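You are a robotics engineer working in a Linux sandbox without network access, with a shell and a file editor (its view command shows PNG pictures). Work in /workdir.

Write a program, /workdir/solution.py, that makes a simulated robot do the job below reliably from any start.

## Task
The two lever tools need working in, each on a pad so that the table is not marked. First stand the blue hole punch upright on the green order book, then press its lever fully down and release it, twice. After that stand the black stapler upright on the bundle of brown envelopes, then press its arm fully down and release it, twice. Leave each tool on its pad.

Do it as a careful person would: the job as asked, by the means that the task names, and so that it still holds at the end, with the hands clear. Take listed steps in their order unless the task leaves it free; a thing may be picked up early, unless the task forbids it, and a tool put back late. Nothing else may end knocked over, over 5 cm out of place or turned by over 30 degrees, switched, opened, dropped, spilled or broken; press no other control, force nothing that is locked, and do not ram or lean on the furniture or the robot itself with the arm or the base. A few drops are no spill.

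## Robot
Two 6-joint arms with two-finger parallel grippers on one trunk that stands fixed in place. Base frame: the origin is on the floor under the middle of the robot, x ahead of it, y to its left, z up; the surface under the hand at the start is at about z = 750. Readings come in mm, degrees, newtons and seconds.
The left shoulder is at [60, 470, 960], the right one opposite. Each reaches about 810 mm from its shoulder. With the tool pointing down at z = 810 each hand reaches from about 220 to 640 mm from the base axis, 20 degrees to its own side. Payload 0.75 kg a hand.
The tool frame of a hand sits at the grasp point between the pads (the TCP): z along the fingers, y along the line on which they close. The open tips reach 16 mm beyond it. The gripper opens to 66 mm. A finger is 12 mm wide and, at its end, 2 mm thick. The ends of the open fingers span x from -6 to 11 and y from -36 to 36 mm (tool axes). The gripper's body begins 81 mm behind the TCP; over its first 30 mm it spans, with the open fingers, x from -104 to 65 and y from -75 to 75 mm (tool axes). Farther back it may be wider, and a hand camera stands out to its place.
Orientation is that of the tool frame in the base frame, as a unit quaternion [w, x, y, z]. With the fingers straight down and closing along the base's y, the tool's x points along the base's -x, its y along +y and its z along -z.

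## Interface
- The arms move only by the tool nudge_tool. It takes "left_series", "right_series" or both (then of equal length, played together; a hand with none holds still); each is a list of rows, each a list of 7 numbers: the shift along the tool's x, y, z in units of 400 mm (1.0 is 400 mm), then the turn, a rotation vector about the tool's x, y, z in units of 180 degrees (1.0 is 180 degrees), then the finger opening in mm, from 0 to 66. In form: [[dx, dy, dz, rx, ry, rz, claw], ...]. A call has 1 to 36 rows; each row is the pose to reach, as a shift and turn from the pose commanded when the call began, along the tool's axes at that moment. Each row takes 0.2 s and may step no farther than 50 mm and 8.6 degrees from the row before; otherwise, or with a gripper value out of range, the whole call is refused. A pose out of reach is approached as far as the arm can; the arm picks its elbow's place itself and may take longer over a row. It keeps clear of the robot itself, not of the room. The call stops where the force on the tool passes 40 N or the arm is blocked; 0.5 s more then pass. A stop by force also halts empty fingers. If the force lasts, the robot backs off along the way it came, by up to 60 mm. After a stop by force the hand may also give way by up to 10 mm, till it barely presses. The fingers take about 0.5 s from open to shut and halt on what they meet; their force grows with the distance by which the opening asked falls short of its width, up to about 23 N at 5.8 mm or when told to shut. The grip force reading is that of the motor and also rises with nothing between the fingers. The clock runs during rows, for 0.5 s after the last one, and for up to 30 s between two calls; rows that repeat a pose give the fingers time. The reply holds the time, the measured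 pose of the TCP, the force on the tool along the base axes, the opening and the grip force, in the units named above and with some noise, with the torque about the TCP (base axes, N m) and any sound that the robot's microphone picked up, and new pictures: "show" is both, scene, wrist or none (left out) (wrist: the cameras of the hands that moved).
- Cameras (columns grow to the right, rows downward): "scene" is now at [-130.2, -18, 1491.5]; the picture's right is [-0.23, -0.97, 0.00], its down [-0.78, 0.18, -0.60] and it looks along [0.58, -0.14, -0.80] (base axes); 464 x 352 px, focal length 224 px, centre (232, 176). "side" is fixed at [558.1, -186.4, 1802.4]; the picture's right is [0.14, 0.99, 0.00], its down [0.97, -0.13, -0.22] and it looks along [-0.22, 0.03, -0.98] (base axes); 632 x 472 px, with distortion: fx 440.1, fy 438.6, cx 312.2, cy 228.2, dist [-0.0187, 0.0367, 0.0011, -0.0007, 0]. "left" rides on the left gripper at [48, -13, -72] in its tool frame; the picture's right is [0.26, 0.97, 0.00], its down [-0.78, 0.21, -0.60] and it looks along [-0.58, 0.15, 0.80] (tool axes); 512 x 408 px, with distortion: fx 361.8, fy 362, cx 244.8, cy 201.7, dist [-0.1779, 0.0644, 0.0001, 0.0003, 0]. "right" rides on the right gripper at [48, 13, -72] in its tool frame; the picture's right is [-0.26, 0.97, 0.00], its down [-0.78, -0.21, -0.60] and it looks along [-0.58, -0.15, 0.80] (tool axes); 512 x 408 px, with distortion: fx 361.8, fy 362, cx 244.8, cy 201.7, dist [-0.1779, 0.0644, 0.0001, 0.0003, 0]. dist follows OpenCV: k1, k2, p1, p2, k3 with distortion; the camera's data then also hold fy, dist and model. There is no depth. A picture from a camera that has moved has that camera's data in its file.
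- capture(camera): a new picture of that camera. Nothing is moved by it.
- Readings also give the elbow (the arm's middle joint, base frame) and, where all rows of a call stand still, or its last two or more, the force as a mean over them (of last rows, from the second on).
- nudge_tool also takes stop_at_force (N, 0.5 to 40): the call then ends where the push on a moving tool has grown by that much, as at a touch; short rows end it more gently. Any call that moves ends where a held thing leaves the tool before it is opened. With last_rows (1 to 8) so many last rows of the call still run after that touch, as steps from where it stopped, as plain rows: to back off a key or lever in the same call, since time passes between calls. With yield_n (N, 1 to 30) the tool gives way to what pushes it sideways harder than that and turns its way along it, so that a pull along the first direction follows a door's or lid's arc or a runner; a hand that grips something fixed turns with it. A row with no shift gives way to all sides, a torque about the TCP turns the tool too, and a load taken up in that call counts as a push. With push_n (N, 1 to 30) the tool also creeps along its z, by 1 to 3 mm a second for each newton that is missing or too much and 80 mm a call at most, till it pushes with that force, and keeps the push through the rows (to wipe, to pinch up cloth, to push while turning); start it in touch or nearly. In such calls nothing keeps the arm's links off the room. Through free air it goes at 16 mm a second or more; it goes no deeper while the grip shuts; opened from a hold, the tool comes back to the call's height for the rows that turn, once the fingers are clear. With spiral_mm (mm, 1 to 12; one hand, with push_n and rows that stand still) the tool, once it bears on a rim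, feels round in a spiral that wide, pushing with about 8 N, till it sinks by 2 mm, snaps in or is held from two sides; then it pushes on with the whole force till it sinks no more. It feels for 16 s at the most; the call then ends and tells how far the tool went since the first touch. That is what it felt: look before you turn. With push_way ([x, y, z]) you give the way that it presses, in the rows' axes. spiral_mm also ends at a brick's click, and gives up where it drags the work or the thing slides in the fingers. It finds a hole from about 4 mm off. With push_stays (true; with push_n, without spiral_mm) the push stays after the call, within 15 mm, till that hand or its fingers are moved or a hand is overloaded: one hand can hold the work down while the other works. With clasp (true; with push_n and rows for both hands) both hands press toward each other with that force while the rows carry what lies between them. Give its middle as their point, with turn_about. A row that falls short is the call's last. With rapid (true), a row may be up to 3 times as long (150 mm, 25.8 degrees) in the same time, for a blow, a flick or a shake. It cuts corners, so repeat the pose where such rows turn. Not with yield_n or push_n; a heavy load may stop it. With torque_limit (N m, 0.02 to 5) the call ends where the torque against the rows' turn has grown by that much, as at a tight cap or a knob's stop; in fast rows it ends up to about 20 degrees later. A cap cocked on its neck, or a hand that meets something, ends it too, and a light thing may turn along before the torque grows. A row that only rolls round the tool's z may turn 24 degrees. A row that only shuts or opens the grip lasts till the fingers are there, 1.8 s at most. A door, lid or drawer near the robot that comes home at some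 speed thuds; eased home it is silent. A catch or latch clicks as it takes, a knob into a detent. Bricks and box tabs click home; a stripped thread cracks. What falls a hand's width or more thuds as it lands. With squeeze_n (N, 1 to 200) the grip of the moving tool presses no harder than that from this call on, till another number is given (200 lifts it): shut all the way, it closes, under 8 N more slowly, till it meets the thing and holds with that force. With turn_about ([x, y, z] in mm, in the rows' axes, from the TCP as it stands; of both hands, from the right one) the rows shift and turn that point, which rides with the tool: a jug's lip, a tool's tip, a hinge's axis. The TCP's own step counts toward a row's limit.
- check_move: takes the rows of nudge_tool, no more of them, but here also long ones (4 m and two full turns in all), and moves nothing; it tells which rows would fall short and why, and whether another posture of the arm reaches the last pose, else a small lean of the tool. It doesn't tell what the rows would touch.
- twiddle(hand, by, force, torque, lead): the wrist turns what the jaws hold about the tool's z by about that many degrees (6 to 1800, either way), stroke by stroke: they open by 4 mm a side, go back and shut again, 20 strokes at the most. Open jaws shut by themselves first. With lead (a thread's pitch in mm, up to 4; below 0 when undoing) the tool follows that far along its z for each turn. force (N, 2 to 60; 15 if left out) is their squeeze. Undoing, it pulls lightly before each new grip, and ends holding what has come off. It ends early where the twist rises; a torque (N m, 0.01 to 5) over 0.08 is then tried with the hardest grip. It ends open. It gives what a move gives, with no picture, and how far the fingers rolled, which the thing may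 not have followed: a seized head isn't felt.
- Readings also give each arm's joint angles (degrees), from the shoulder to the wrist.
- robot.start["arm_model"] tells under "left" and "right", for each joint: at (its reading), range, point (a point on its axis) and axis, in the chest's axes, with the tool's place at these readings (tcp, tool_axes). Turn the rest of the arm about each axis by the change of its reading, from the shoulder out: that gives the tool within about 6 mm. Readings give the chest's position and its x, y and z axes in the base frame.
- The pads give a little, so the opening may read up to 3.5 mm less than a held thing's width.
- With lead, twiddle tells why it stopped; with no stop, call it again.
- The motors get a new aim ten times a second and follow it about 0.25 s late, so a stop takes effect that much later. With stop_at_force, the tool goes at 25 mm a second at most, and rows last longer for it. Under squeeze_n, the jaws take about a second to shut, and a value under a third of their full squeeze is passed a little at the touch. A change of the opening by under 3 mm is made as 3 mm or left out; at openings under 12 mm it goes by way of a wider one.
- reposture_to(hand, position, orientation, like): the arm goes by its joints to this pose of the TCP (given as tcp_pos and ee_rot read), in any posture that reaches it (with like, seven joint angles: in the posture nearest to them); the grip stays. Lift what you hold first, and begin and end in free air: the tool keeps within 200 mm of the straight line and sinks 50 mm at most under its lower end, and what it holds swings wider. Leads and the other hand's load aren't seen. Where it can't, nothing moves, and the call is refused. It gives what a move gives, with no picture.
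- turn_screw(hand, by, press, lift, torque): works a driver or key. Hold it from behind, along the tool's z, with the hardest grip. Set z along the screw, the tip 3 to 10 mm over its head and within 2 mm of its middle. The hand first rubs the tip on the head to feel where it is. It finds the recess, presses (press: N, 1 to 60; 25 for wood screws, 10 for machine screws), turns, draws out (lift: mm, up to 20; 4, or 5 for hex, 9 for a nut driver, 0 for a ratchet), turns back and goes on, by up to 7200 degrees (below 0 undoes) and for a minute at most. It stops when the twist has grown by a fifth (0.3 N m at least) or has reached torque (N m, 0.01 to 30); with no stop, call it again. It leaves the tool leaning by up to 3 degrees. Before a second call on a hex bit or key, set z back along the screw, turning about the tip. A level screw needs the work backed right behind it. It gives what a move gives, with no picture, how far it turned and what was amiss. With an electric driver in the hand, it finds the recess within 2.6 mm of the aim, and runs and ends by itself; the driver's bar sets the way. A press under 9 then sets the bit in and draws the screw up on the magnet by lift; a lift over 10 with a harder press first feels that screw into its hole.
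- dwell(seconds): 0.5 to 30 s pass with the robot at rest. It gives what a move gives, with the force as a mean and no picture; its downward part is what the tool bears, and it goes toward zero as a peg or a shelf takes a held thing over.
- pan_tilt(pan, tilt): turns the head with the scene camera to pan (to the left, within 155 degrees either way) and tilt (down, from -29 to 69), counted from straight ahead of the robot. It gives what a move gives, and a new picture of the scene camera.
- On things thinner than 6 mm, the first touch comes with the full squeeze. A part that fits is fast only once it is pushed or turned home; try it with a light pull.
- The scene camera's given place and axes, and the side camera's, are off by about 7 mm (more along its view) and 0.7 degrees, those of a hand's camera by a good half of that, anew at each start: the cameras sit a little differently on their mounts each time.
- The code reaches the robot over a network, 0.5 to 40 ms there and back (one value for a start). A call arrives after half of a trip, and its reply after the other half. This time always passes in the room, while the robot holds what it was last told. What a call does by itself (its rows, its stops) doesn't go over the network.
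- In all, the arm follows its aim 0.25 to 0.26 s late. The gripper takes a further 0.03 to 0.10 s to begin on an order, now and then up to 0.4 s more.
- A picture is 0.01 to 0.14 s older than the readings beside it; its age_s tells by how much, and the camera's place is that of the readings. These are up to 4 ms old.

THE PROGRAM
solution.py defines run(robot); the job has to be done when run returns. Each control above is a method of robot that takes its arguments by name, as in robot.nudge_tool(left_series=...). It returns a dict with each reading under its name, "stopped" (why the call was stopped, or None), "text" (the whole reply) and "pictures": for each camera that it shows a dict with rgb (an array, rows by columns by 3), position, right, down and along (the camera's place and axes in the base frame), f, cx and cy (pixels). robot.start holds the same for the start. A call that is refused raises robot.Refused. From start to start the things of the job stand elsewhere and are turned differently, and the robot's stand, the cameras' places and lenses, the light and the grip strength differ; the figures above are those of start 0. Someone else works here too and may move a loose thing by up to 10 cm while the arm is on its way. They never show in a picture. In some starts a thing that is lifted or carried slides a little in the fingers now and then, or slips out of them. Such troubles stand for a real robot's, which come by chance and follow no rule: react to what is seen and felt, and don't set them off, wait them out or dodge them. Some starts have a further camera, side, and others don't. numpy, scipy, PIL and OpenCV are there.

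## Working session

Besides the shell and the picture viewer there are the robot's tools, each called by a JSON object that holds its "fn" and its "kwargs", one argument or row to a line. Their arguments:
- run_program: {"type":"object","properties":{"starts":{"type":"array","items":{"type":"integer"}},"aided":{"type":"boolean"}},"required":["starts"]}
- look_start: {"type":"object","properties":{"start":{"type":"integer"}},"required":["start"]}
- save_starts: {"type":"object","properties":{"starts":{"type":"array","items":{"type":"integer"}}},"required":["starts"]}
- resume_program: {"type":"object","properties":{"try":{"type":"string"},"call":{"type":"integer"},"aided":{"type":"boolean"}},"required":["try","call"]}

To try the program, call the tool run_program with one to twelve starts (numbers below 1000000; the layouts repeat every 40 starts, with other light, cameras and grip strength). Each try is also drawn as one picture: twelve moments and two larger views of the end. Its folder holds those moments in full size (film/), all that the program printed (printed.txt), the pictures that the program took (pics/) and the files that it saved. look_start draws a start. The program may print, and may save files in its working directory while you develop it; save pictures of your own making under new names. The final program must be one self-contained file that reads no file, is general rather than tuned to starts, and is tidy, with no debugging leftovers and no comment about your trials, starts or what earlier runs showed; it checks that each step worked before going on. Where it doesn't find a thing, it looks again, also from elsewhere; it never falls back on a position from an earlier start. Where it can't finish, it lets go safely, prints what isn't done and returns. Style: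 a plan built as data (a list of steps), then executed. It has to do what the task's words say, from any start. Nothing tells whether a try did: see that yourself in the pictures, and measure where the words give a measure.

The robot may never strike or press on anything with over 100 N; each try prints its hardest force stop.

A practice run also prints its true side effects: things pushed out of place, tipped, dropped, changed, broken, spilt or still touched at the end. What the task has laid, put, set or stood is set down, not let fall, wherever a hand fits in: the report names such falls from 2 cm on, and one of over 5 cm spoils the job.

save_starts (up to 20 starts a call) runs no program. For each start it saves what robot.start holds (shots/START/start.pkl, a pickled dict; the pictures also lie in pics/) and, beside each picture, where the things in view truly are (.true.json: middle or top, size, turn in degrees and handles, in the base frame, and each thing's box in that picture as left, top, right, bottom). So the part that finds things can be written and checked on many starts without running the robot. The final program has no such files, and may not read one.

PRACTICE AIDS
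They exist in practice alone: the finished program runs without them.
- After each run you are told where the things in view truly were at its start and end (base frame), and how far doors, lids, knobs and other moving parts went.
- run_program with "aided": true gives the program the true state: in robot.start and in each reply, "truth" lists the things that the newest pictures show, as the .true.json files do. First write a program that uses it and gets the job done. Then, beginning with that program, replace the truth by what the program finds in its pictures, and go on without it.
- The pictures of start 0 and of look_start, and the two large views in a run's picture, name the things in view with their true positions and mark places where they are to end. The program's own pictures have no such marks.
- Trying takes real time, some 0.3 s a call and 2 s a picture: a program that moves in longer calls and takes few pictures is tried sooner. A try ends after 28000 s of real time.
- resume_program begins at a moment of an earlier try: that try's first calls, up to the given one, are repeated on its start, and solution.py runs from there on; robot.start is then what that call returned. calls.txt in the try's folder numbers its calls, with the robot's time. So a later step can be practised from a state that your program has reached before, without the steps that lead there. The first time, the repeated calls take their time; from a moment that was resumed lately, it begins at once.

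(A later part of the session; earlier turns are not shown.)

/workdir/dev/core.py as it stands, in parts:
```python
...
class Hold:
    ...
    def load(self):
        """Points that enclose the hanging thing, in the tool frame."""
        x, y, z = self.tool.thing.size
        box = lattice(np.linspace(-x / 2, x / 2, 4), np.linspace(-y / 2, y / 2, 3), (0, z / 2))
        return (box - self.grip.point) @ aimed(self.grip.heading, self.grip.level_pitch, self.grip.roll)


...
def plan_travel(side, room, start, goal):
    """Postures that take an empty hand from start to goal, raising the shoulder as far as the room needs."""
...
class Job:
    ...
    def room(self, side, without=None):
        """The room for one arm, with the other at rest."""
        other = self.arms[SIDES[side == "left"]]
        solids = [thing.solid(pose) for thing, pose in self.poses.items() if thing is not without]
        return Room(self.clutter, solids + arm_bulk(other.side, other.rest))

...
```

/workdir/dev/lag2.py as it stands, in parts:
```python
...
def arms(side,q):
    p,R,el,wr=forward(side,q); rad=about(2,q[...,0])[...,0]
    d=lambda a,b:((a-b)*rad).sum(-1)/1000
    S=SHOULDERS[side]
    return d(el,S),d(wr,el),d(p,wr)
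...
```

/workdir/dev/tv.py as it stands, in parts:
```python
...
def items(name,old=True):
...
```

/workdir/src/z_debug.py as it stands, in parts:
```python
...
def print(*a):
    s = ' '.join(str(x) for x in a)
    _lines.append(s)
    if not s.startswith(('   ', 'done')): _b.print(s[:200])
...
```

```bash
cd /workdir/dev; python - <<'EOF'
import pickle
from core import *
np.set_printoptions(suppress=True,precision=0,linewidth=200)
class Rb:
    def __init__(s,st): s.start=st
Z=[]
for s in range(40):
    st=pickle.load(open(f'../shots/{s}/start.pkl','rb')); st.setdefault('stopped',None)
    job=Job(Rb(st)); o=''
    for side,a in job.arms.items():
        try: r=plan_travel(side,job.room(side),a.q,a.rest); k=len(r)
        except Setback: k='FAIL'
        o+=f' {side[0]} {a.p} {a.q} {k}'; Z.append(a.p)
    if 'FAIL' in o or s in (0,1,2,17): print(s,o, st.get('head pan, tilt'))
Z=np.array(Z); print(Z[0::2].min(0),Z[0::2].max(0),Z[1::2].min(0),Z[1::2].max(0))
L=pickle.load(open('../runs/008_start17/log.pkl','rb'))
for n,kw,r in L[:3]: print(n,r['left_tcp_pos'],r['right_tcp_pos'],r['left_joint angles'],r['right_joint angles'])
L=pickle.load(open('../runs/008_start3/log.pkl','rb')) if 0 else pickle.load(open('../runs/008_start1/log.pkl','rb'))
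print([t for t in L[-1][2]['truth'] if 'lever' in t['name']])
EOF
```

```text
0  l [ 289.  -23. 1006.] [-65.  46.  28.  -0. 107. -65.] 3 r [ 358. -379. 1089.] [17. -8. 94.  0. 95. 17.] 3 [-13.2, 53.1]
1  l [ 277.   87. 1054.] [-60.  17.  69.  -0.  95. -60.] 3 r [ 304. -181. 1088.] [50.  4. 79.  0. 97. 50.] 3 [-16.7, 57.7]
2  l [ 323.  145. 1050.] [-51.  12.  76.  -0.  92. -51.] 3 r [ 325. -141. 1011.] [51. 13. 82.  0. 85. 51.] 3 [14.6, 52.3]
17  l [187. 470. 913.] [  0. -52. 158.  -0.  63.  -0.] FAIL r [ 187. -470.  914.] [  0. -52. 158.  -0.  63.   0.] FAIL [9.4, 53.2]
[187. -23. 913.] [ 388.  470. 1086.] [ 187. -470.  914.] [ 462.  -42. 1108.]
start [186.8, 470.0, 912.7] [187.4, -470.2, 914.3] [-0.1, -52.1, 0.0, 158.1, 0.1, 62.9, 0.1] [0.1, -52.2, 0.0, 157.8, -0.1, 63.1, 0.2]
nudge_tool [186.8, 470.0, 912.7] [187.4, -470.1, 914.3] [-0.1, -52.1, 0.0, 158.1, 0.1, 62.9, 0.1] [0.1, -52.2, 0.0, 157.8, -0.1, 63.1, 0.2]
nudge_tool [186.8, 470.0, 912.7] [174.0, -470.4, 988.4] [-0.1, -52.1, 0.0, 158.1, 0.1, 62.9, 0.1] [-0.1, -57.9, 0.0, 145.0, -0.1, 82.2, -0.1]
[{'name': 'hole punch lever', 'centre': [612.0, -165.0, 821.0], 'handles': [[586.0, -161.0, 835.0]], 'moves': 'turns', 'axis': [-0.15, -0.99, 0.0], 'pivot': [651.0, -171.0, 797.0], 'now': -0.0, 'shut_open': [0.0, 16.0]}]
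```

View /workdir/runs/006_start57/film.png

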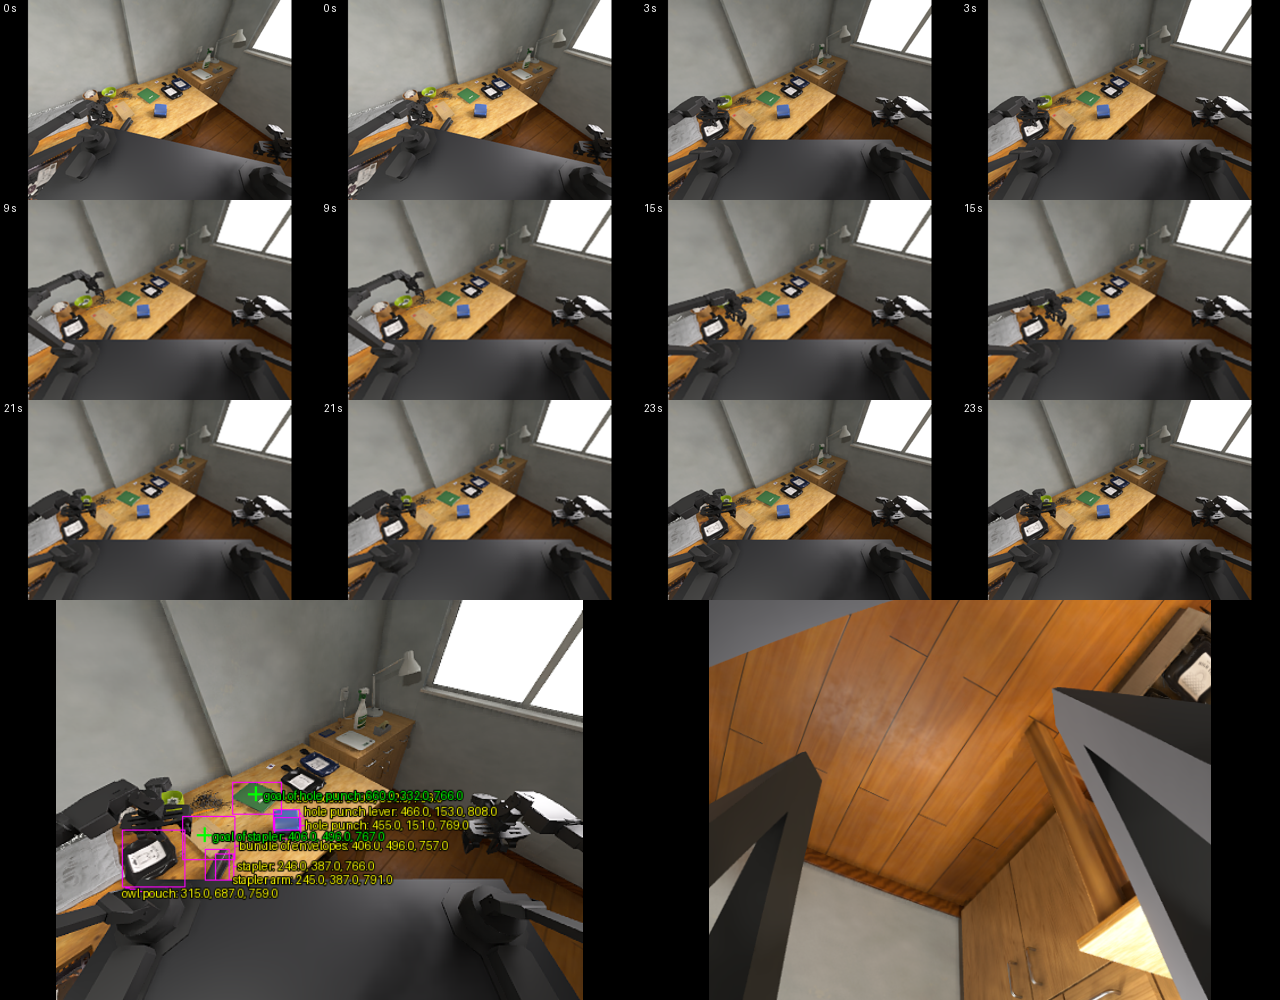

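```bash
cd /workdir; wc -l src/*.py; cat src/a_geo.py src/b_things.py
```

```text
   81 src/a_geo.py
  108 src/b_things.py
  224 src/c_vision.py
  127 src/d_arm.py
  211 src/e_plan.py
  104 src/f_motion.py
  377 src/g_job.py
   46 src/x_exp.py
   34 src/z_debug.py
 1312 total
"""Stand the hole punch and the stapler on their pads and work each lever twice.

Lengths are in mm and angles in degrees, in the robot's base frame, unless a name says otherwise.
The pose of a thing is the array [x, y, yaw, z of its underside].
"""
import itertools
import math
from dataclasses import dataclass

import cv2
import numpy as np
from scipy.spatial.transform import Rotation

TABLE_Z = 750.0
PLATFORM_FRONT, PLATFORM_TOP = 180, 835     # the plate on which the arms stand
UP = np.array([0.0, 0.0, 1.0])
SIDES = ("left", "right")


class Setback(Exception):
    """A step did not work; the message says what was seen or felt."""


# ---------------------------------------------------------------- geometry

def unit(v):
    return np.asarray(v, float) / np.linalg.norm(v)


def wrap(angle, period=360):
    return (angle + period / 2) % period - period / 2


def from_rotvec(v):
    return Rotation.from_rotvec(v).as_matrix()


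def to_rotvec(R):
    return Rotation.from_matrix(R).as_rotvec()


def about(axis, degrees):
    """Rotation matrices about the x (0), y (1) or z (2) axis, for one angle or an array of them."""
    a = np.radians(degrees)
    i, j = (axis + 1) % 3, (axis + 2) % 3
    R = np.zeros(np.shape(a) + (3, 3))
    R[..., axis, axis] = 1
    R[..., i, i] = R[..., j, j] = np.cos(a)
    R[..., j, i] = np.sin(a)
    R[..., i, j] = -np.sin(a)
    return R


def aimed(heading, pitch, roll):
    """Tool orientation whose fingers point along a heading, so many degrees below level."""
    return about(2, heading) @ about(1, 90 + np.asarray(pitch)) @ about(2, roll)


def straight(p0, R0, p1, R1, step, turn_step):
    """Evenly spaced poses after one pose up to another, no farther apart than the steps."""
    turn = to_rotvec(R1 @ R0.T)
    count = max(1, math.ceil(math.dist(p0, p1) / step), math.ceil(math.degrees(np.linalg.norm(turn)) / turn_step))
    shares = np.arange(1, count + 1)[:, None] / count
    return p0 + shares * (p1 - p0), from_rotvec(shares * turn) @ R0


def origin(pose):
    return np.array([pose[0], pose[1], pose[3]])


def placed(points, pose):
    return np.asarray(points, float) @ about(2, pose[2]).T + origin(pose)


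def lattice(xs, ys, zs):
    return np.array(list(itertools.product(xs, ys, zs)), float)


def ramp(value, zero, one):
    return np.clip((value - zero) / (one - zero), 0, 1)


# ---------------------------------------------------------------- the things

def slab(x0, x1, y0, y1, z0, z1, radius, bevel):
    """Corners of a box with rounded uprights and a bevelled top."""
    centres = [(x1 - radius, y1 - radius), (x0 + radius, y1 - radius),
               (x0 + radius, y0 + radius), (x1 - radius, y0 + radius)]
    return np.array([[x + r * math.cos(a), y + r * math.sin(a), z]
                     for r, z in ((radius, z0), (radius, z1 - bevel), (radius - bevel, z1))
                     for k, (x, y) in enumerate(centres)
                     for a in np.radians(90 * k + np.arange(0, 91, 30))])


def punch_shape():
    ribs = [lattice((-half, half), (y,), (top - thick, top)) for half, y, top, thick in
            ((54, 31, 39, 3), (54, 16, 51, 7), (54, -4, 61.5, 8), (54, -24, 68, 8), (53.5, -44, 73, 8),
             (28, -48, 73, 8))]
    lever = [np.vstack(ribs[k:k + n]) for k, n in ((0, 2), (1, 2), (2, 2), (3, 3))]
    return [slab(-57.5, 57.5, -52.5, 52.5, 1, 15.5, 7, 2), slab(-52.5, 52.5, 0, 45, 15.5, 37, 4, 2)] + lever


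def stapler_shape():
    sections = ((-68, 11.5, 45, 53), (-56, 16, 43.5, 57), (-35, 17, 41.5, 58), (0, 17, 37.5, 55.5),
                (35, 17, 34, 49), (66, 17, 30.5, 41), (71.5, 12, 30, 37))
    arm = [[x, sign * y, z] for x, half, low, top in sections for sign in (-1, 1) for y, z in
           ((half - 2, low), (half, low + 3), (half, max(low + 3, top - 6.5)), (0.7 * half, top))]
    return [slab(-75, 75, -19, 19, 1, 7.5, 12, 3), slab(43, 66.5, -15, 15, 7.5, 32, 3, 0), np.array(arm)]


@dataclass(frozen=True, eq=False)
class Thing:
    name: str
    size: tuple             # along its own x, y and z
    parts: list             # convex point sets that make up its outline
    symmetry: int           # the turn after which its outline is the same
    stamp: tuple = ()       # where it bears a red stamp

    def solid(self, pose):
        return placed(np.vstack(self.parts), pose)


def top_face(x, y, z):
    return [lattice((-x / 2, x / 2), (-y / 2, y / 2), (z,))]


BOOK = Thing("order book", (155, 210, 13), top_face(155, 210, 13), 180)
ENVELOPES = Thing("bundle of envelopes", (222, 112, 14), top_face(222, 112, 14), 180, stamp=(82, 32))
PUNCH = Thing("hole punch", (115, 105, 73), punch_shape(), 360)
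STAPLER = Thing("stapler", (150, 38, 58), stapler_shape(), 360)
THINGS = (PUNCH, STAPLER, BOOK, ENVELOPES)


@dataclass(frozen=True, eq=False)
class Grip:
    """A pose of the hand on a thing, in the thing's own frame."""
    point: tuple
    heading: float
    pitch: float
    roll: float
    level_pitch: float      # the hand's pitch at which the thing hangs level
    cost: float

    def on(self, pose, pitch=None):
        return placed(self.point, pose), aimed(pose[2] + self.heading, self.pitch if pitch is None else pitch, self.roll)


def punch_grips():
    """The punch is too wide for the jaws, so its lever is pinched: at the front, a corner or a side.

    Where the hand is steeper than the lever, the punch tilts by as much as it is lifted.
    """
    places = ((0, (0, -32, 68), 14.5), (20, (14, -33, 68), 14.5), (40, (30, -30, 67), 14.5),
              (65, (40, -21, 63.5), 16.5), (90, (40, -17, 62), 18))     # slant, point, slope of the lever
    grips = []
    for (slant, point, slope), sign, roll in itertools.product(places, (1, -1), (90, -90)):
        R = about(0, -slope) @ aimed(90 + sign * slant, 0, roll)
        heading, level = math.degrees(math.atan2(R[1, 2], R[0, 2])), -math.degrees(math.asin(R[2, 2]))
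        twist = math.degrees(to_rotvec(aimed(heading, level, 0).T @ R)[2])
        grips += [Grip((sign * point[0], *point[1:]), heading, pitch, twist, level, slant / 50 + (pitch - level) / 25)
                  for pitch in (17, 24, 33, 44, 54, 64) if slant or sign > 0]
    return grips


def stapler_grips():
    """The stapler is taken across its arm, with the hand upright or leaning along it."""
    return [Grip((2, 0, 43), heading, pitch, roll, pitch, (90 - pitch) / 80 + roll / 900)
            for heading in (0, 180) for pitch in (90, 75, 60, 50, 40, 30) for roll in (0, 180)]


@dataclass(frozen=True, eq=False)
class Tool:
    """How a lever tool is held and worked. Points are in the thing's own frame."""
    thing: Thing
    pad: Thing
    weight: float           # in the measure of ARM_WEIGHT
    grips: list
    landing_tilts: tuple    # by how much it may lean as it is set down
    opening: float          # of the fingers before the grip
    held_width: tuple       # least and greatest opening while it is held
    press_point: tuple
    stroke: tuple           # the way that the press point goes
    press_opening: float


PUNCH_TOOL = Tool(PUNCH, BOOK, 0.93, punch_grips(), (0, 7, 14), 54, (4, 16), (0, -32, 70.5), (0, -7, -18.5), 0)
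STAPLER_TOOL = Tool(STAPLER, ENVELOPES, 0.61, stapler_grips(), (0,), 66, (26, 42), (-30, 0, 57.5), (-4, 0, -14), 13)
TOOLS = (PUNCH_TOOL, STAPLER_TOOL)
```

```bash
cd /workdir; cat src/c_vision.py
```

```text
# ---------------------------------------------------------------- seeing

def sample(image, uv):
    """The image's values at an array of points."""
    grid = uv.astype(np.float32, copy=False).reshape(-1, uv.shape[-2], 2)
    return cv2.remap(image, grid, None, cv2.INTER_LINEAR).reshape(uv.shape[:-1] + image.shape[2:])


class View:
    """A picture without distortion, with a map for each thing of how much the pixels look like it."""

    def __init__(self, picture, hand=None, opening=66):
        self.eye = np.array(picture["position"], float)
        u, _, vt = np.linalg.svd(np.c_[picture["right"], picture["down"], picture["along"]])
        self.axes = u @ vt
        self.pivot = hand[0] if hand else self.eye
        self.doubt = np.repeat([5.0, 0.045] if hand else [4.0, 0.007], 3)    # of its place: mm, radians
        self.undistort(picture, *((1, 24) if hand else (2, 0)))
        if hand:
            for sign in (-1, 1):
                finger = np.vstack([lattice((-11, 11), sign * (opening / 2 + np.array([-5, 7])), (21,)),
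                                    lattice((-22, 22), sign * (opening / 2 + np.array([-6, 42])), (-35,))])
                self.hide(hand[0] + finger @ hand[1].T)
        self.classify(close_up=hand is not None)
        if self.eye[2] > PLATFORM_TOP:
            pixels = np.dstack(np.indices(self.clear.shape)[::-1])
            self.clear[self.ground(pixels, PLATFORM_TOP)[..., 0] < PLATFORM_FRONT + 8] = 0

    def undistort(self, picture, zoom, border):
        rgb = picture["rgb"]
        rows, columns = rgb.shape[:2]
        self.f = picture["f"] * zoom
        self.centre = np.array([picture["cx"], picture["cy"]]) * zoom + border
        lens = np.array([[picture["f"], 0, picture["cx"]],
                         [0, picture.get("fy", picture["f"]), picture["cy"]], [0, 0, 1.0]])
        ideal = np.array([[self.f, 0, self.centre[0]], [0, self.f, self.centre[1]], [0, 0, 1]])
        u, v = cv2.initUndistortRectifyMap(lens, np.array(picture.get("dist", np.zeros(5)), float), None, ideal,
                                           (columns * zoom + 2 * border, rows * zoom + 2 * border), cv2.CV_32F)
        self.rgb = cv2.remap(cv2.GaussianBlur(rgb.astype(np.float32), (0, 0), 0.6), u, v, cv2.INTER_LINEAR,
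                             borderMode=cv2.BORDER_REPLICATE)
        self.clear = ((u > 1) & (u < columns - 2) & (v > 1) & (v < rows - 2)).astype(np.uint8)

    def classify(self, close_up):
        """Colours are judged against the table's wood and the greys in view, which takes out exposure and cast."""
        r, g, b = np.moveaxis(self.rgb + 8, 2, 0)
        warm, light = np.log(r / b), np.log(r + g + b)
        wood = (warm > 0.35) & (r > g) & (g > b) & (r > 70)
        if wood.sum() < 500:
            wood = self.clear > 0
        wood_warm = float(np.median(warm[wood]))
        greys = warm[(np.abs(warm - wood_warm + 0.8) < 0.35) & (g < 1.2 * r)]
        cast = float(np.clip(np.median(greys) if len(greys) else 0, wood_warm - 0.92, wood_warm - 0.62))
        r, b, warm = r * math.exp(-cast / 2), b * math.exp(cast / 2), warm - cast
        yellow = np.maximum(r, g) - b
        yellow /= max(float(np.median(yellow[wood])), 20)
        light -= float(np.median(light[wood]))
        green = ramp(np.log(g / r), 0.03, 0.17) * ramp(np.log(g / b), 0.05, 0.19) * ramp(np.log(g / b), 1.25, 0.95)
        if close_up:
            glare = cv2.morphologyEx(ramp(light, -0.3, 0.0), cv2.MORPH_OPEN, np.ones((15, 15), np.uint8))
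            dull = ramp(yellow, 0.55, 0.15) + np.minimum(ramp(warm, 0.5, 0.15), ramp(yellow, 0.7, 0.4))
            dark = 0.5 * dull * (1 - glare) * (1 - green)
        else:
            dark = ramp(yellow, 0.8, 0.35) * ramp(light, 0.05, -0.3) * (1 - green)
        self.backdrop = np.maximum(ramp(warm, 0.12, 0.3), green)
        self.wood = ramp(warm, 0.2, 0.35) * ramp(light, -1.0, -0.7) * (1 - green)
        self.red = ramp(np.log(r * b / g ** 2) - float(np.median(np.log(r * b / g ** 2)[wood])), 0.2, 0.45)
        self.evidence = {
            BOOK: green,
            ENVELOPES: ramp(warm, 0.82, 0.5) * ramp(warm, 0.15, 0.3) * ramp(light, -0.9, -0.5) * (1 - green),
            PUNCH: np.maximum(dark, ramp(warm, 0.05, -0.1) * (1 - green)),
            STAPLER: dark * ramp(warm, -0.45, -0.25)}

    def hide(self, points, error=None):
        hull = cv2.convexHull(np.clip(self.project(points, error), -5e3, 5e3).astype(np.int32))
        cv2.fillConvexPoly(self.clear, hull, 0)

    def project(self, points, error=None):
        """Pixels of points; error is the shift and turn by which the camera is off its reported place."""
        if error is not None:
            points = (points - self.pivot - error[:3]) @ from_rotvec(error[3:]) + self.pivot
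        seen = (points - self.eye) @ self.axes
        return seen[..., :2] / np.maximum(seen[..., 2:], 5) * self.f + self.centre

    def ground(self, uv, z, error=np.zeros(6)):
        """Where the rays through pixels meet the level z; far ahead for those that don't."""
        turn = from_rotvec(error[3:])
        eye = turn @ (self.eye - self.pivot) + self.pivot + error[:3]
        rays = np.insert((uv - self.centre) / self.f, 2, 1, axis=-1) @ (turn @ self.axes).T
        return np.where(rays[..., 2:] < -0.01, eye + rays * (z - eye[2]) / np.minimum(rays[..., 2:], -0.01), 1e5)

    def hide_thing(self, thing, sighting):
        points = thing.solid(sighting.pose)
        self.hide(points + 0.08 * (points - points.mean(0)), sighting.error)


def outline(view, thing, pose, error=None, gap=4):
    """Points of the thing that lie on its outline in the view, and the outward normals there."""
    hulls = []
    for part in thing.parts:
        uv = view.project(placed(part, pose), error)
        order = cv2.convexHull(uv.astype(np.float32), returnPoints=False)[:, 0]
        edge = np.roll(uv[order], -1, 0) - uv[order]
        length = np.linalg.norm(edge, axis=1) + 1e-9
        hulls.append((part[order], uv[order], length, np.c_[edge[:, 1], -edge[:, 0]] / length[:, None]))
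    points, normals = [], []
    for k, (corners, uv, length, normal) in enumerate(hulls):
        way = np.r_[0, np.cumsum(length)]
        at = np.arange(gap / 2, way[-1], max(gap, way[-1] / 400))
        i = np.searchsorted(way, at) - 1
        j = (i + 1) % len(corners)
        share = ((at - way[i]) / length[i])[:, None]
        outside = uv[i] * (1 - share) + uv[j] * share + 2.5 * normal[i]
        free = np.ones(len(at), bool)
        for _, other, _, other_normal in hulls[:k] + hulls[k + 1:]:
            free &= (outside @ other_normal.T - (other * other_normal).sum(1)).max(1) > 0
        points.append((corners[i] * (1 - share) + corners[j] * share)[free])
        normals.append(normal[i][free])
    return np.vstack(points), np.vstack(normals)


def find_edges(view, thing, uv, normals, reach, band=4):
    """For each outline point: how far out the thing's edge lies, how distinct it is, and whether it is in view."""
    steps = np.arange(-reach - band, reach + band + 1)
    lines = uv[:, None] + normals[:, None] * steps[None, :, None]
    n = 2 * reach + 1
    total = np.c_[np.zeros(len(uv)), np.cumsum(sample(view.evidence[thing], lines), 1)]
    drop = (total[:, band:band + n] - total[:, :n] - total[:, 2 * band + 1:] + total[:, band + 1:band + 1 + n]) / band
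    colour = sample(view.rgb, lines)
    sharp = (np.linalg.norm(colour[:, band + 1:band + 1 + n] - colour[:, band - 1:band - 1 + n], axis=2)
             / (colour[:, band:band + n].sum(2) / 6 + 60))
    sharp /= sharp.max(1, keepdims=True) + 0.1
    clear = sample(view.clear, lines)[:, band:band + n] > 0
    score = np.maximum(drop, 0) * (0.15 + sharp) * np.exp(-0.5 * (steps[band:band + n] / (0.8 * reach)) ** 2) * clear
    row, best = np.arange(len(uv)), np.clip(score.argmax(1), 1, n - 2)
    before, peak, after = (score[row, best + k] for k in (-1, 0, 1))
    offset = best - reach + np.clip(0.5 * (before - after) / np.minimum(before - 2 * peak + after, -1e-6), -1, 1)
    seen = clear[:, reach]
    return offset, np.clip(drop[row, best], 0, 1) * (seen & clear[row, best - 1] & clear[row, best + 1]), seen


@dataclass
class Sighting:
    pose: np.ndarray
    match: float            # how well the outline lies on distinct edges, 0 to 1
    seen: float             # the share of the outline that is in view
    error: np.ndarray       # of the camera's place


def fit(view, thing, pose):
    """Pull the thing's outline onto the edges in the view, correcting the camera's place along with it."""
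    z, prior = pose[3], np.r_[pose[:3], np.zeros(6)]
    stiffness = 1 / np.r_[200, 200, 60, view.doubt] ** 2
    state = prior.copy()
    for reach in (16, 12, 8, 6, 4, 4):
        points, normals = outline(view, thing, np.r_[state[:3], z], state[3:])

        def pixels(s):
            return view.project(placed(points, np.r_[s[:3], z]), s[3:])

        uv = pixels(state)
        offset, weight, seen = find_edges(view, thing, uv, normals, reach)
        slope = np.stack([((pixels(state + nudge) - uv) * normals).sum(1) / nudge.sum()
                          for nudge in np.diag([0.1] * 6 + [1e-3] * 3)], 1)
        scale, miss = reach / 4, offset
        for leniency in (3, 1, 1, 1, 1):
            w = weight / (1 + (miss / (scale * leniency)) ** 2) / (2 * scale) ** 2
            change = np.linalg.solve(slope.T @ (slope * w[:, None]) + np.diag(stiffness),
                                     slope.T @ (w * offset) - stiffness * (state - prior))
            miss = offset - slope @ change
        state = state + change
    pose, error = np.r_[state[:2], wrap(state[2]), z], state[3:]
    if len(thing.parts) > 1:
        weight = weight * sample(view.backdrop, pixels(state) + 7 * normals)
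    match = (weight * np.exp(-0.5 * (miss / 2) ** 2)).sum() / max(seen.sum(), 0.6 * len(seen))
    match *= surface_match(view, thing, pose, error)
    return Sighting(pose, match - 0.005 * ((error / view.doubt) ** 2).sum(), seen.mean(), error)


def surface_match(view, thing, pose, error):
    """Whether what lies inside the outline looks like the thing, 0 to 1."""
    def values(image, points):
        return sample(image, view.project(placed(points, pose), error))

    body = np.vstack([part.mean(0) + share * (part - part.mean(0)) for part in thing.parts for share in (0.3, 0.55, 0.8)])
    clear = values(view.clear, body)
    match = min(1, (values(view.evidence[thing], body) * clear).sum() / max(clear.sum(), 1) / 0.7)
    if thing.stamp:
        patch = lattice((-10, 0, 10), (-10, 0, 10), thing.size[2:])
        corners = np.vstack([patch + sign * np.r_[thing.stamp, 0] for sign in (1, -1)])
        match *= 0.5 + 0.5 * max(values(view.red, corners).max(), 0.6 * (1 - values(view.clear, corners).min()))
    return match


def scan(view, thing, centre, radius, yaws):
    """For each yaw, the pose near the centre at which the outline has the most contrast, with that contrast."""
    scale = view.f / max(np.linalg.norm(centre - view.eye), 100)
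    blurred = cv2.GaussianBlur(np.where(view.clear > 0, view.evidence[thing] - 0.5, 0).astype(np.float32),
                               (0, 0), 3 * scale)
    span = np.arange(-radius, radius + 1, 8)
    shifts = lattice(span, span, (0,))
    found = []
    for yaw in yaws:
        pose = np.array([centre[0], centre[1], yaw, centre[2]])
        points, normals = outline(view, thing, pose, gap=12 * scale)
        uv = view.project(placed(points, pose) + shifts[:, None])
        contrast = (sample(blurred, uv - 6 * scale * normals) - sample(blurred, uv + 6 * scale * normals)).mean(1)
        pose[:2] += shifts[contrast.argmax(), :2]
        found.append((contrast.max(), pose))
    return found


def search(view, thing, centres, radius, yaws=None, tries=6):
    """Sightings of the thing around the given places, the best first."""
    if yaws is None:
        yaws = np.arange(0, thing.symmetry, 12)
    found = [hit for centre in centres for hit in scan(view, thing, centre, radius, yaws)]
    starts = []
    for _, pose in sorted(found, key=lambda hit: -hit[0]):
        if len(starts) < tries and all(math.dist(pose[:2], other[:2]) > 40
                                       or abs(wrap(pose[2] - other[2], thing.symmetry)) > 30 for other in starts):
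            starts.append(pose)
    return sorted((fit(view, thing, pose) for pose in starts), key=lambda sighting: -sighting.match)
```

```bash
cd /workdir; cat src/d_arm.py src/e_plan.py
```

```text
# ---------------------------------------------------------------- the arms' reach and the room

SHOULDERS = {"left": np.array([60, 470, 960.0]), "right": np.array([60, -470, 960.0])}
UPPER_ARM, FOREARM, WRIST_TO_TCP, ELBOW_BEND = 305.9, 300.0, 199.7, 11.3
JOINT_LOW = np.array([-172, -100, 28, -172, -102, -172.0])
JOINT_HIGH = np.array([172, 67, 172, 172, 122, 172.0])
JOINT_SOFTNESS = np.array([1, 1, 0.45, 2.15, 2.15, 0])          # against the shoulder's
JOINT_FRICTION = np.array([0.16, 0.55, 0.43, 0.27, 0.29, 0.25])     # degrees by which a joint trails its aim
JOINT_DRAG = np.array([0, 0.43, 0.26, 0, 0, 0])                 # and further, for each degree that it sags
ARM_WEIGHT = np.array([1.43, 1.2, 0.85])    # at elbow, wrist and TCP, as degrees of sag for each metre of lever
MIRROR = {"left": np.array([-1, 1, 1, -1, 1, -1]), "right": np.ones(6)}     # joint readings to the angles used here
CAMERAS = {side: (np.array([48, 13 * s, -72.0]), unit([-0.42, -0.11 * s, 0.92]))     # place and best line of sight
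           for side, s in (("left", -1), ("right", 1))}
FINGERS = np.vstack([lattice((0,), (-36, 36), (16,)), lattice((-15, 15), (-55, 55), (-35,))])
PALM = np.vstack([lattice((-104, -48, 8, 65), (-75, -25, 25, 75), (-81, -115)), lattice((65,), (-35, 35), (-60,)),
                  lattice((-32, 32), (-32, 32), (-160, -200, -235))])
HAND = np.vstack([FINGERS, PALM])


def forward(side, q):
    """TCP, tool orientation, elbow and wrist for joint angles (..., 6)."""
    swivel = about(2, q[..., 0])
    elbow = SHOULDERS[side] + (swivel @ about(1, q[..., 1] + ELBOW_BEND))[..., 2] * UPPER_ARM
    forearm = swivel @ about(1, q[..., 1] + q[..., 2])
    wrist = elbow + forearm[..., 2] * FOREARM
    R = forearm @ about(2, q[..., 3]) @ about(1, q[..., 4]) @ about(2, q[..., 5])
    return wrist + R[..., 2] * WRIST_TO_TCP, R, elbow, wrist


def postures(side, p, R):
    """The two sets of joint angles (..., 2, 6) for tool poses, with the wrist bent either way."""
    x, y, z = np.moveaxis(p - R[..., 2] * WRIST_TO_TCP - SHOULDERS[side], -1, 0)
    bend = np.arccos(np.clip((x * x + y * y + z * z - UPPER_ARM ** 2 - FOREARM ** 2) / (2 * UPPER_ARM * FOREARM), -1, 1))
    lean = np.arctan2(np.hypot(x, y), z) - np.arctan2(FOREARM * np.sin(bend), UPPER_ARM + FOREARM * np.cos(bend))
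    q1, q2, q3 = np.degrees(np.arctan2(y, x)), np.degrees(lean) - ELBOW_BEND, np.degrees(bend) + ELBOW_BEND
    M = np.swapaxes(about(2, q1) @ about(1, q2 + q3), -1, -2) @ R
    q4 = np.degrees(np.arctan2(M[..., 1, 2], M[..., 0, 2]))
    q5 = np.degrees(np.arccos(np.clip(M[..., 2, 2], -1, 1)))
    q6 = np.degrees(np.arctan2(M[..., 2, 1], -M[..., 2, 0]))
    return np.stack([np.stack([q1, q2, q3, q4, q5, q6], -1),
                     np.stack([q1, q2, q3, wrap(q4 + 180), -q5, wrap(q6 + 180)], -1)], -2)


def strain(q):
    """Cost of postures: it grows near the joints' limits, full stretch and a straight wrist."""
    margin = np.minimum(q - JOINT_LOW, JOINT_HIGH - q)
    cost = (ramp(margin, 18, 0) ** 2).sum(-1) + ramp(q[..., 2], 65, 28) ** 2 + ramp(np.abs(q[..., 4]), 18, 0) ** 2
    return np.where((margin > 0).all(-1), cost, np.inf)


def follow(side, p, R, q):
    """Joint angles along a path of tool poses that begins near the posture q."""
    path = []
    for pair in postures(side, p, R):
        q = pair[np.abs(pair - q).sum(1).argmin()]
        path.append(q)


def slopes(side, q):
    """How elbow, wrist and TCP move for each degree of each joint: (3 points, 6 joints, xyz)."""
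    def points(angles):
        p, _, elbow, wrist = forward(side, angles)
        return np.stack([elbow, wrist, p])

    return (points(q + 0.01 * np.eye(6)) - points(q[None])) / 0.01


def trailing(side, q, way, weight):
    """By how much the joints fall short of their aim under the weight and against friction, when going this way."""
    levers = -np.degrees(slopes(side, q)[..., 2]) / 1000
    sag = (ARM_WEIGHT + [0, 0, weight]) @ levers * JOINT_SOFTNESS + [0, 0.2, 0, 0, 0, 0]
    return way * (JOINT_FRICTION + JOINT_DRAG * np.abs(sag)) - sag


def give(side, q):
    """How the tool is displaced for each mm that an upward push lifts it."""
    slope = slopes(side, q)[2]
    way = (slope[:, 2] * JOINT_SOFTNESS) @ slope
    return way / way[2]


def carried(points, p, R):
    """Points of the tool frame for an array of tool poses."""
    return p[..., None, :] + points @ np.swapaxes(R, -1, -2)


def arm_bulk(side, q):
    """Convex point sets that enclose the arm."""
    p, R, elbow, wrist = forward(side, q)
    cube = lattice(*[(-38, 38)] * 3)
    links = [np.vstack([a + cube, b + cube]) for a, b in ((SHOULDERS[side], elbow), (elbow, wrist))]
    return links + [carried(PALM, p, R), carried(np.vstack([FINGERS, lattice((-25, 25), (-70, 70), (-81,))]), p, R)]


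class Room:
    """A map of how high things reach, a little widened."""
    CELL, CORNER, SHAPE = 6, np.array([-300, -1000]), (240, 334)
    CLUTTER_HEIGHT = 35

    def __init__(self, clutter, solids):
        x = self.cells()[..., 0]
        height = np.where(x < PLATFORM_FRONT, PLATFORM_TOP, TABLE_Z + self.CLUTTER_HEIGHT * clutter).astype(np.float32)
        columns = [shoulder + lattice((-70, 70), (-70, 70), (60,)) for shoulder in SHOULDERS.values()]
        for solid in solids + columns + [lattice((-300, -30), (-110, 110), (1600,))]:
            layer = np.zeros_like(height)
            corners = np.round((solid[:, :2] - self.CORNER) / self.CELL).astype(np.int32)
            cv2.fillConvexPoly(layer, cv2.convexHull(corners[:, ::-1].copy()), float(solid[:, 2].max()))
            height = np.maximum(height, layer)
        self.height = cv2.dilate(height, cv2.getStructuringElement(cv2.MORPH_ELLIPSE, (5, 5)))

    @classmethod
    def cells(cls):
        xy = np.moveaxis(np.indices(cls.SHAPE), 0, 2) * cls.CELL + cls.CORNER
        return np.dstack([xy, np.full(cls.SHAPE, TABLE_Z)])

    def clearance(self, points):
        """The least height of each set of points (..., n, 3) over what lies under it."""
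        cell = np.clip(np.round((points[..., :2] - self.CORNER) / self.CELL).astype(int), 0, np.array(self.SHAPE) - 1)
        return (points[..., 2] - self.height[cell[..., 0], cell[..., 1]]).min(-1)

    def crowding(self, p, R, wanted=25, least=0, points=HAND):
        """Cost of tool poses for leaving less room than wanted."""
        room = self.clearance(carried(points, p, R))
        return np.where(room >= least, 2 * ramp(room, wanted, least) ** 2, np.inf)


# ---------------------------------------------------------------- planning

HOVER = 22          # of a carried tool over its pad
RUN_UP = 65         # from which the fingers go straight onto a tool


@dataclass
class Hold:
    tool: Tool
    side: str
    grip: Grip

    def load(self):
        """Points that enclose the hanging thing, in the tool frame."""
        x, y, z = self.tool.thing.size
        box = lattice(np.linspace(-x / 2, x / 2, 4), np.linspace(-y / 2, y / 2, 3), (0, z / 2))
        return (box - self.grip.point) @ aimed(self.grip.heading, self.grip.level_pitch, self.grip.roll)


@dataclass
class Carry:
    hold: Hold
    q: np.ndarray           # the posture at the grip
    p: np.ndarray           # the path of the TCP, from over the grip to over the goal
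    R: np.ndarray
    end: np.ndarray         # x, y, heading and pitch of the hand at the end of the path
    goal: np.ndarray        # the pose in which the thing is left
    cost: float


def pad_margin(tool, pose, pad_pose):
    """How far the tool's foot keeps inside the pad's edges."""
    foot = (placed(tool.thing.parts[0], pose) - origin(pad_pose)) @ about(2, pad_pose[2])
    return (np.array(tool.pad.size[:2]) / 2 - np.abs(foot[:, :2]).max(0)).min()


def pad_goals(tool, pad_pose):
    """Poses for the tool on the middle of its pad, each with a cost for leaving little margin."""
    poses = [pad_pose + [0, 0, turn, tool.pad.size[2]] for turn in np.arange(0, 360, 7.5)]
    margins = np.array([pad_margin(tool, pose, pad_pose) for pose in poses])
    return list(zip((margins.max() - margins) / 30 + np.maximum(16 - margins, 0) / 7, poses))


def landings(hold, room, goals):
    """The ways to set the held tool down at one of the goals: (cost, pose of the thing, pitch of the hand)."""
    options = [(cost + tilt / 14, pose, hold.grip.level_pitch + tilt)
               for cost, pose in goals for tilt in hold.tool.landing_tilts]
    p, R = map(np.array, zip(*(hold.grip.on(pose, pitch) for _, pose, pitch in options)))
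    extra = strain(postures(hold.side, p, R)).min(-1) + room.crowding(p, R, 22, 8, PALM)
    return sorted(((cost + more, pose, pitch) for (cost, pose, pitch), more in zip(options, extra) if more < np.inf),
                  key=lambda landing: landing[0])


def carry_path(hold, start, end, floor, bow, lead):
    """Tool poses from start to end (x, y, heading, pitch), with the load's lowest point at the floor height.

    The path bows sideways by bow; a lead over 1 puts the change of pitch off till late.
    """
    change = end - start
    s = np.linspace(0, 1, 2 + int(max(np.hypot(*change[:2]) / 14, abs(change[2]) / 4, abs(change[3]) / 2, 2)))
    aside = np.array([-change[1], change[0]]) / max(np.hypot(*change[:2]), 1)
    xy = start[:2] + np.outer(s, change[:2]) + np.outer(np.sin(np.pi * s), bow * aside)
    R = aimed(start[2] + s * change[2], start[3] + s ** lead * change[3], hold.grip.roll)
    return np.c_[xy, floor - (R[:, 2] @ hold.load().T).min(1)], R


def best_carry(hold, q, start, landing, room, bound=np.inf):
    """The best path for a held tool from start (x, y, heading, pitch) to a landing, if one costs under the bound."""
    base, goal, pitch = landing
    best = None
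    floor = TABLE_Z + hold.tool.pad.size[2] + HOVER
    turn = wrap(goal[2] + hold.grip.heading - start[2])
    bulk = np.vstack([HAND, hold.load()])
    variants = itertools.product((0, 30, 65), (0, 70, -70), (turn, turn - math.copysign(360, turn)), (0.8, 2))
    for rise, bow, by, lead in variants:
        cost = base + rise / 25 + abs(bow) / 150 + abs(by) / 200 + lead / 20
        if cost >= bound or abs(by) > 270 or (lead > 1 and pitch == start[3]):
            continue
        end = np.r_[hold.grip.on(goal)[0][:2], start[2] + by, pitch]
        p, R = carry_path(hold, start, end, floor + rise, bow, lead)
        joints = follow(hold.side, p, R, q)
        steps = np.abs(np.diff(joints, axis=0, prepend=[q])).max(1)
        if steps[0] > 45 or steps[1:].max() > 20:
            continue
        cost += 0.5 * strain(joints).max() + room.crowding(p, R, 18, -4, bulk).max()
        if cost < bound:
            best, bound = Carry(hold, q, p, R, end, goal, cost), cost
    return best


def cheapest_carry(options, rooms):
    """The best carry among options (hold, posture, start, landing), or None."""
    best = None
    for hold, q, start, landing in sorted(options, key=lambda option: option[3][0])[:400]:
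        best = best_carry(hold, q, start, landing, rooms[hold.side], best.cost if best else np.inf) or best
    return best


def draw_out(thing, pose):
    """How far forward a thing has to go before it can be lifted past the robot's platform."""
    return max(0.0, PLATFORM_FRONT + 28 - placed(thing.parts[0], pose)[:, 0].min())


def plan_carry(tool, pose, goals, rooms, favourite=None):
    """The best way to take the tool from its pose to one of the goals, or None."""
    options = []
    for side, grip in itertools.product(SIDES, tool.grips):
        hold = Hold(tool, side, grip)
        p, R = grip.on(pose)
        way = p - np.outer(np.linspace(0, RUN_UP, 4), R[:, 2])
        turned = np.broadcast_to(R, (len(way), 3, 3))
        cost = grip.cost + rooms[side].crowding(way, turned, 25, 8, PALM).max() + (favourite not in (None, hold))
        start = np.r_[p[0] + draw_out(tool.thing, pose), p[1], pose[2] + grip.heading, grip.pitch]
        ends = None
        for q in postures(side, p, R):
            joints = follow(side, way, turned, q)
            grip_cost = cost + strain(joints).max()
            if grip_cost < np.inf and np.abs(np.diff(joints, axis=0)).max() < 30:
                ends = landings(hold, rooms[side], goals) if ends is None else ends
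                options += [(hold, q, start, (grip_cost + more, goal, pitch)) for more, goal, pitch in ends]
    return cheapest_carry(options, rooms)


def plan_stopover(tool, poses, rooms):
    """A carry to a free place on the table from which the pad is well reached, with the cost of both legs."""
    here, goals = poses[tool.thing], pad_goals(tool, poses[tool.pad])
    places = [here[:2]] + [here[:2] + share * (poses[other][:2] - here[:2])
                           for other in THINGS if other is not tool.thing for share in (0.3, 0.55)]
    x, y, _ = tool.thing.size
    foot = lattice(np.linspace(-x / 2 - 10, x / 2 + 10, 7), np.linspace(-y / 2 - 20, y / 2 + 20, 5), (1,))
    stops = []
    for place, yaw in itertools.product(places, range(0, 360 // len({g.heading % 180 for g in tool.grips}), 45)):
        stop = np.r_[place, yaw, TABLE_Z]
        if rooms["left"].clearance(placed(foot, stop)) > 0:
            onward = plan_carry(tool, stop, goals, rooms)
            stops += [(onward.cost + 1.5, stop)] if onward else []
    return plan_carry(tool, here, stops, rooms) if stops else None


@dataclass
class Station:
    """A pose of a hand, with the posture for it."""
    side: str
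    p: np.ndarray
    R: np.ndarray
    q: np.ndarray
    cost: float


def cheapest_station(side, p, R, cost, near):
    """The best among tool poses with costs, for an arm that comes from the posture near."""
    q = postures(side, p, R)
    total = cost[:, None] + strain(q) + np.abs(q - near).max(-1) / 150
    i, j = np.unravel_index(total.argmin(), total.shape)
    return Station(side, p[i], R[i], q[i, j], total[i, j])


def plan_look(side, room, target, distance, near, across=None, avoid=None):
    """A pose from which the hand's camera looks down on the target.

    With across, the view should cross that heading; with avoid, it should differ from that line of sight.
    """
    heading, pitch, roll, stretch = np.array(list(itertools.product(
        range(0, 360, 15), range(30, 115, 10), (0, 90, 180, -90), (1, 0.85, 1.2)))).T
    R = aimed(heading, pitch, roll)
    eye, sight = CAMERAS[side]
    line = R @ sight
    p = target - R @ eye - line * (distance * stretch)[:, None]
    elevation = -np.degrees(np.arcsin(line[:, 2]))
    cost = room.crowding(p, R, 45, 25) + 2 * np.abs(stretch - 1) + (np.maximum(52 - elevation, 0) / 18) ** 2
    ray = target - line[:, None] * (distance * stretch)[:, None, None] * np.linspace(0.4, 1, 6)[:, None]
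    cost[room.clearance(ray) < 15] = np.inf
    if across is not None:
        cost += 3 * ramp(np.abs(line @ about(2, across)[:, 1]), 0.5, 0)
    if avoid is not None:
        cost += 4 * ramp(line @ avoid, 0.75, 1)
    return cheapest_station(side, p, R, cost, near)


def plan_press(tool, pose, side, room, near):
    """The hand's pose with its fingertips on the lever."""
    turn, pitch = np.array(list(itertools.product(range(0, 360, 10), (90, 80, 70, 60, 50, 42, 35, 28)))).T
    R = aimed(pose[2] + turn, pitch, 0)
    p = placed(tool.press_point, pose) - R @ np.array([0, 0, 16.0]) - R[..., 0] * 5 * (pitch < 85)[:, None]
    cost = (90 - pitch) / 50 + room.crowding(p - 25 * UP, R, 25, 8, PALM)
    for height in (40, -45):
        cost = cost + strain(postures(side, p + height * UP, R)).min(-1)
    if tool.press_opening:
        cost = cost + 2.5 * np.sin(np.radians(turn)) ** 2       # the fingertips straddle a narrow arm
    return cheapest_station(side, p, R, cost, near)


def plan_travel(side, room, start, goal):
    """Postures that take an empty hand from start to goal, raising the shoulder as far as the room needs."""
    def room_along(a, b):
        p, R, _, _ = forward(side, np.linspace(a, b, 25))
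        return room.clearance(carried(HAND, p, R)).min()

    def raised(q):
        least = min(room_along(q, q) - 3, 15)
        return [up for up in (q - [0, by, 0, 0, 0, 0] for by in (0, 6, 13, 22, 35))
                if up[1] > min(JOINT_LOW[1], q[1] - 1) and room_along(q, up) >= least]

    routes = [(start[1] - a[1] + goal[1] - b[1], [a, b]) for a in raised(start) for b in raised(goal)]
    routes += [(cost + 100, [a, np.r_[(a[0] + b[0]) / 2, -10, 85, (a[3:] + b[3:]) / 2], b]) for cost, (a, b) in routes]
    for _, route in sorted(routes, key=lambda r: r[0]):
        if all(room_along(a, b) >= 30 for a, b in zip(route, route[1:])):
            return route + [goal]
    raise Setback("the %s arm finds no free way" % side)
```

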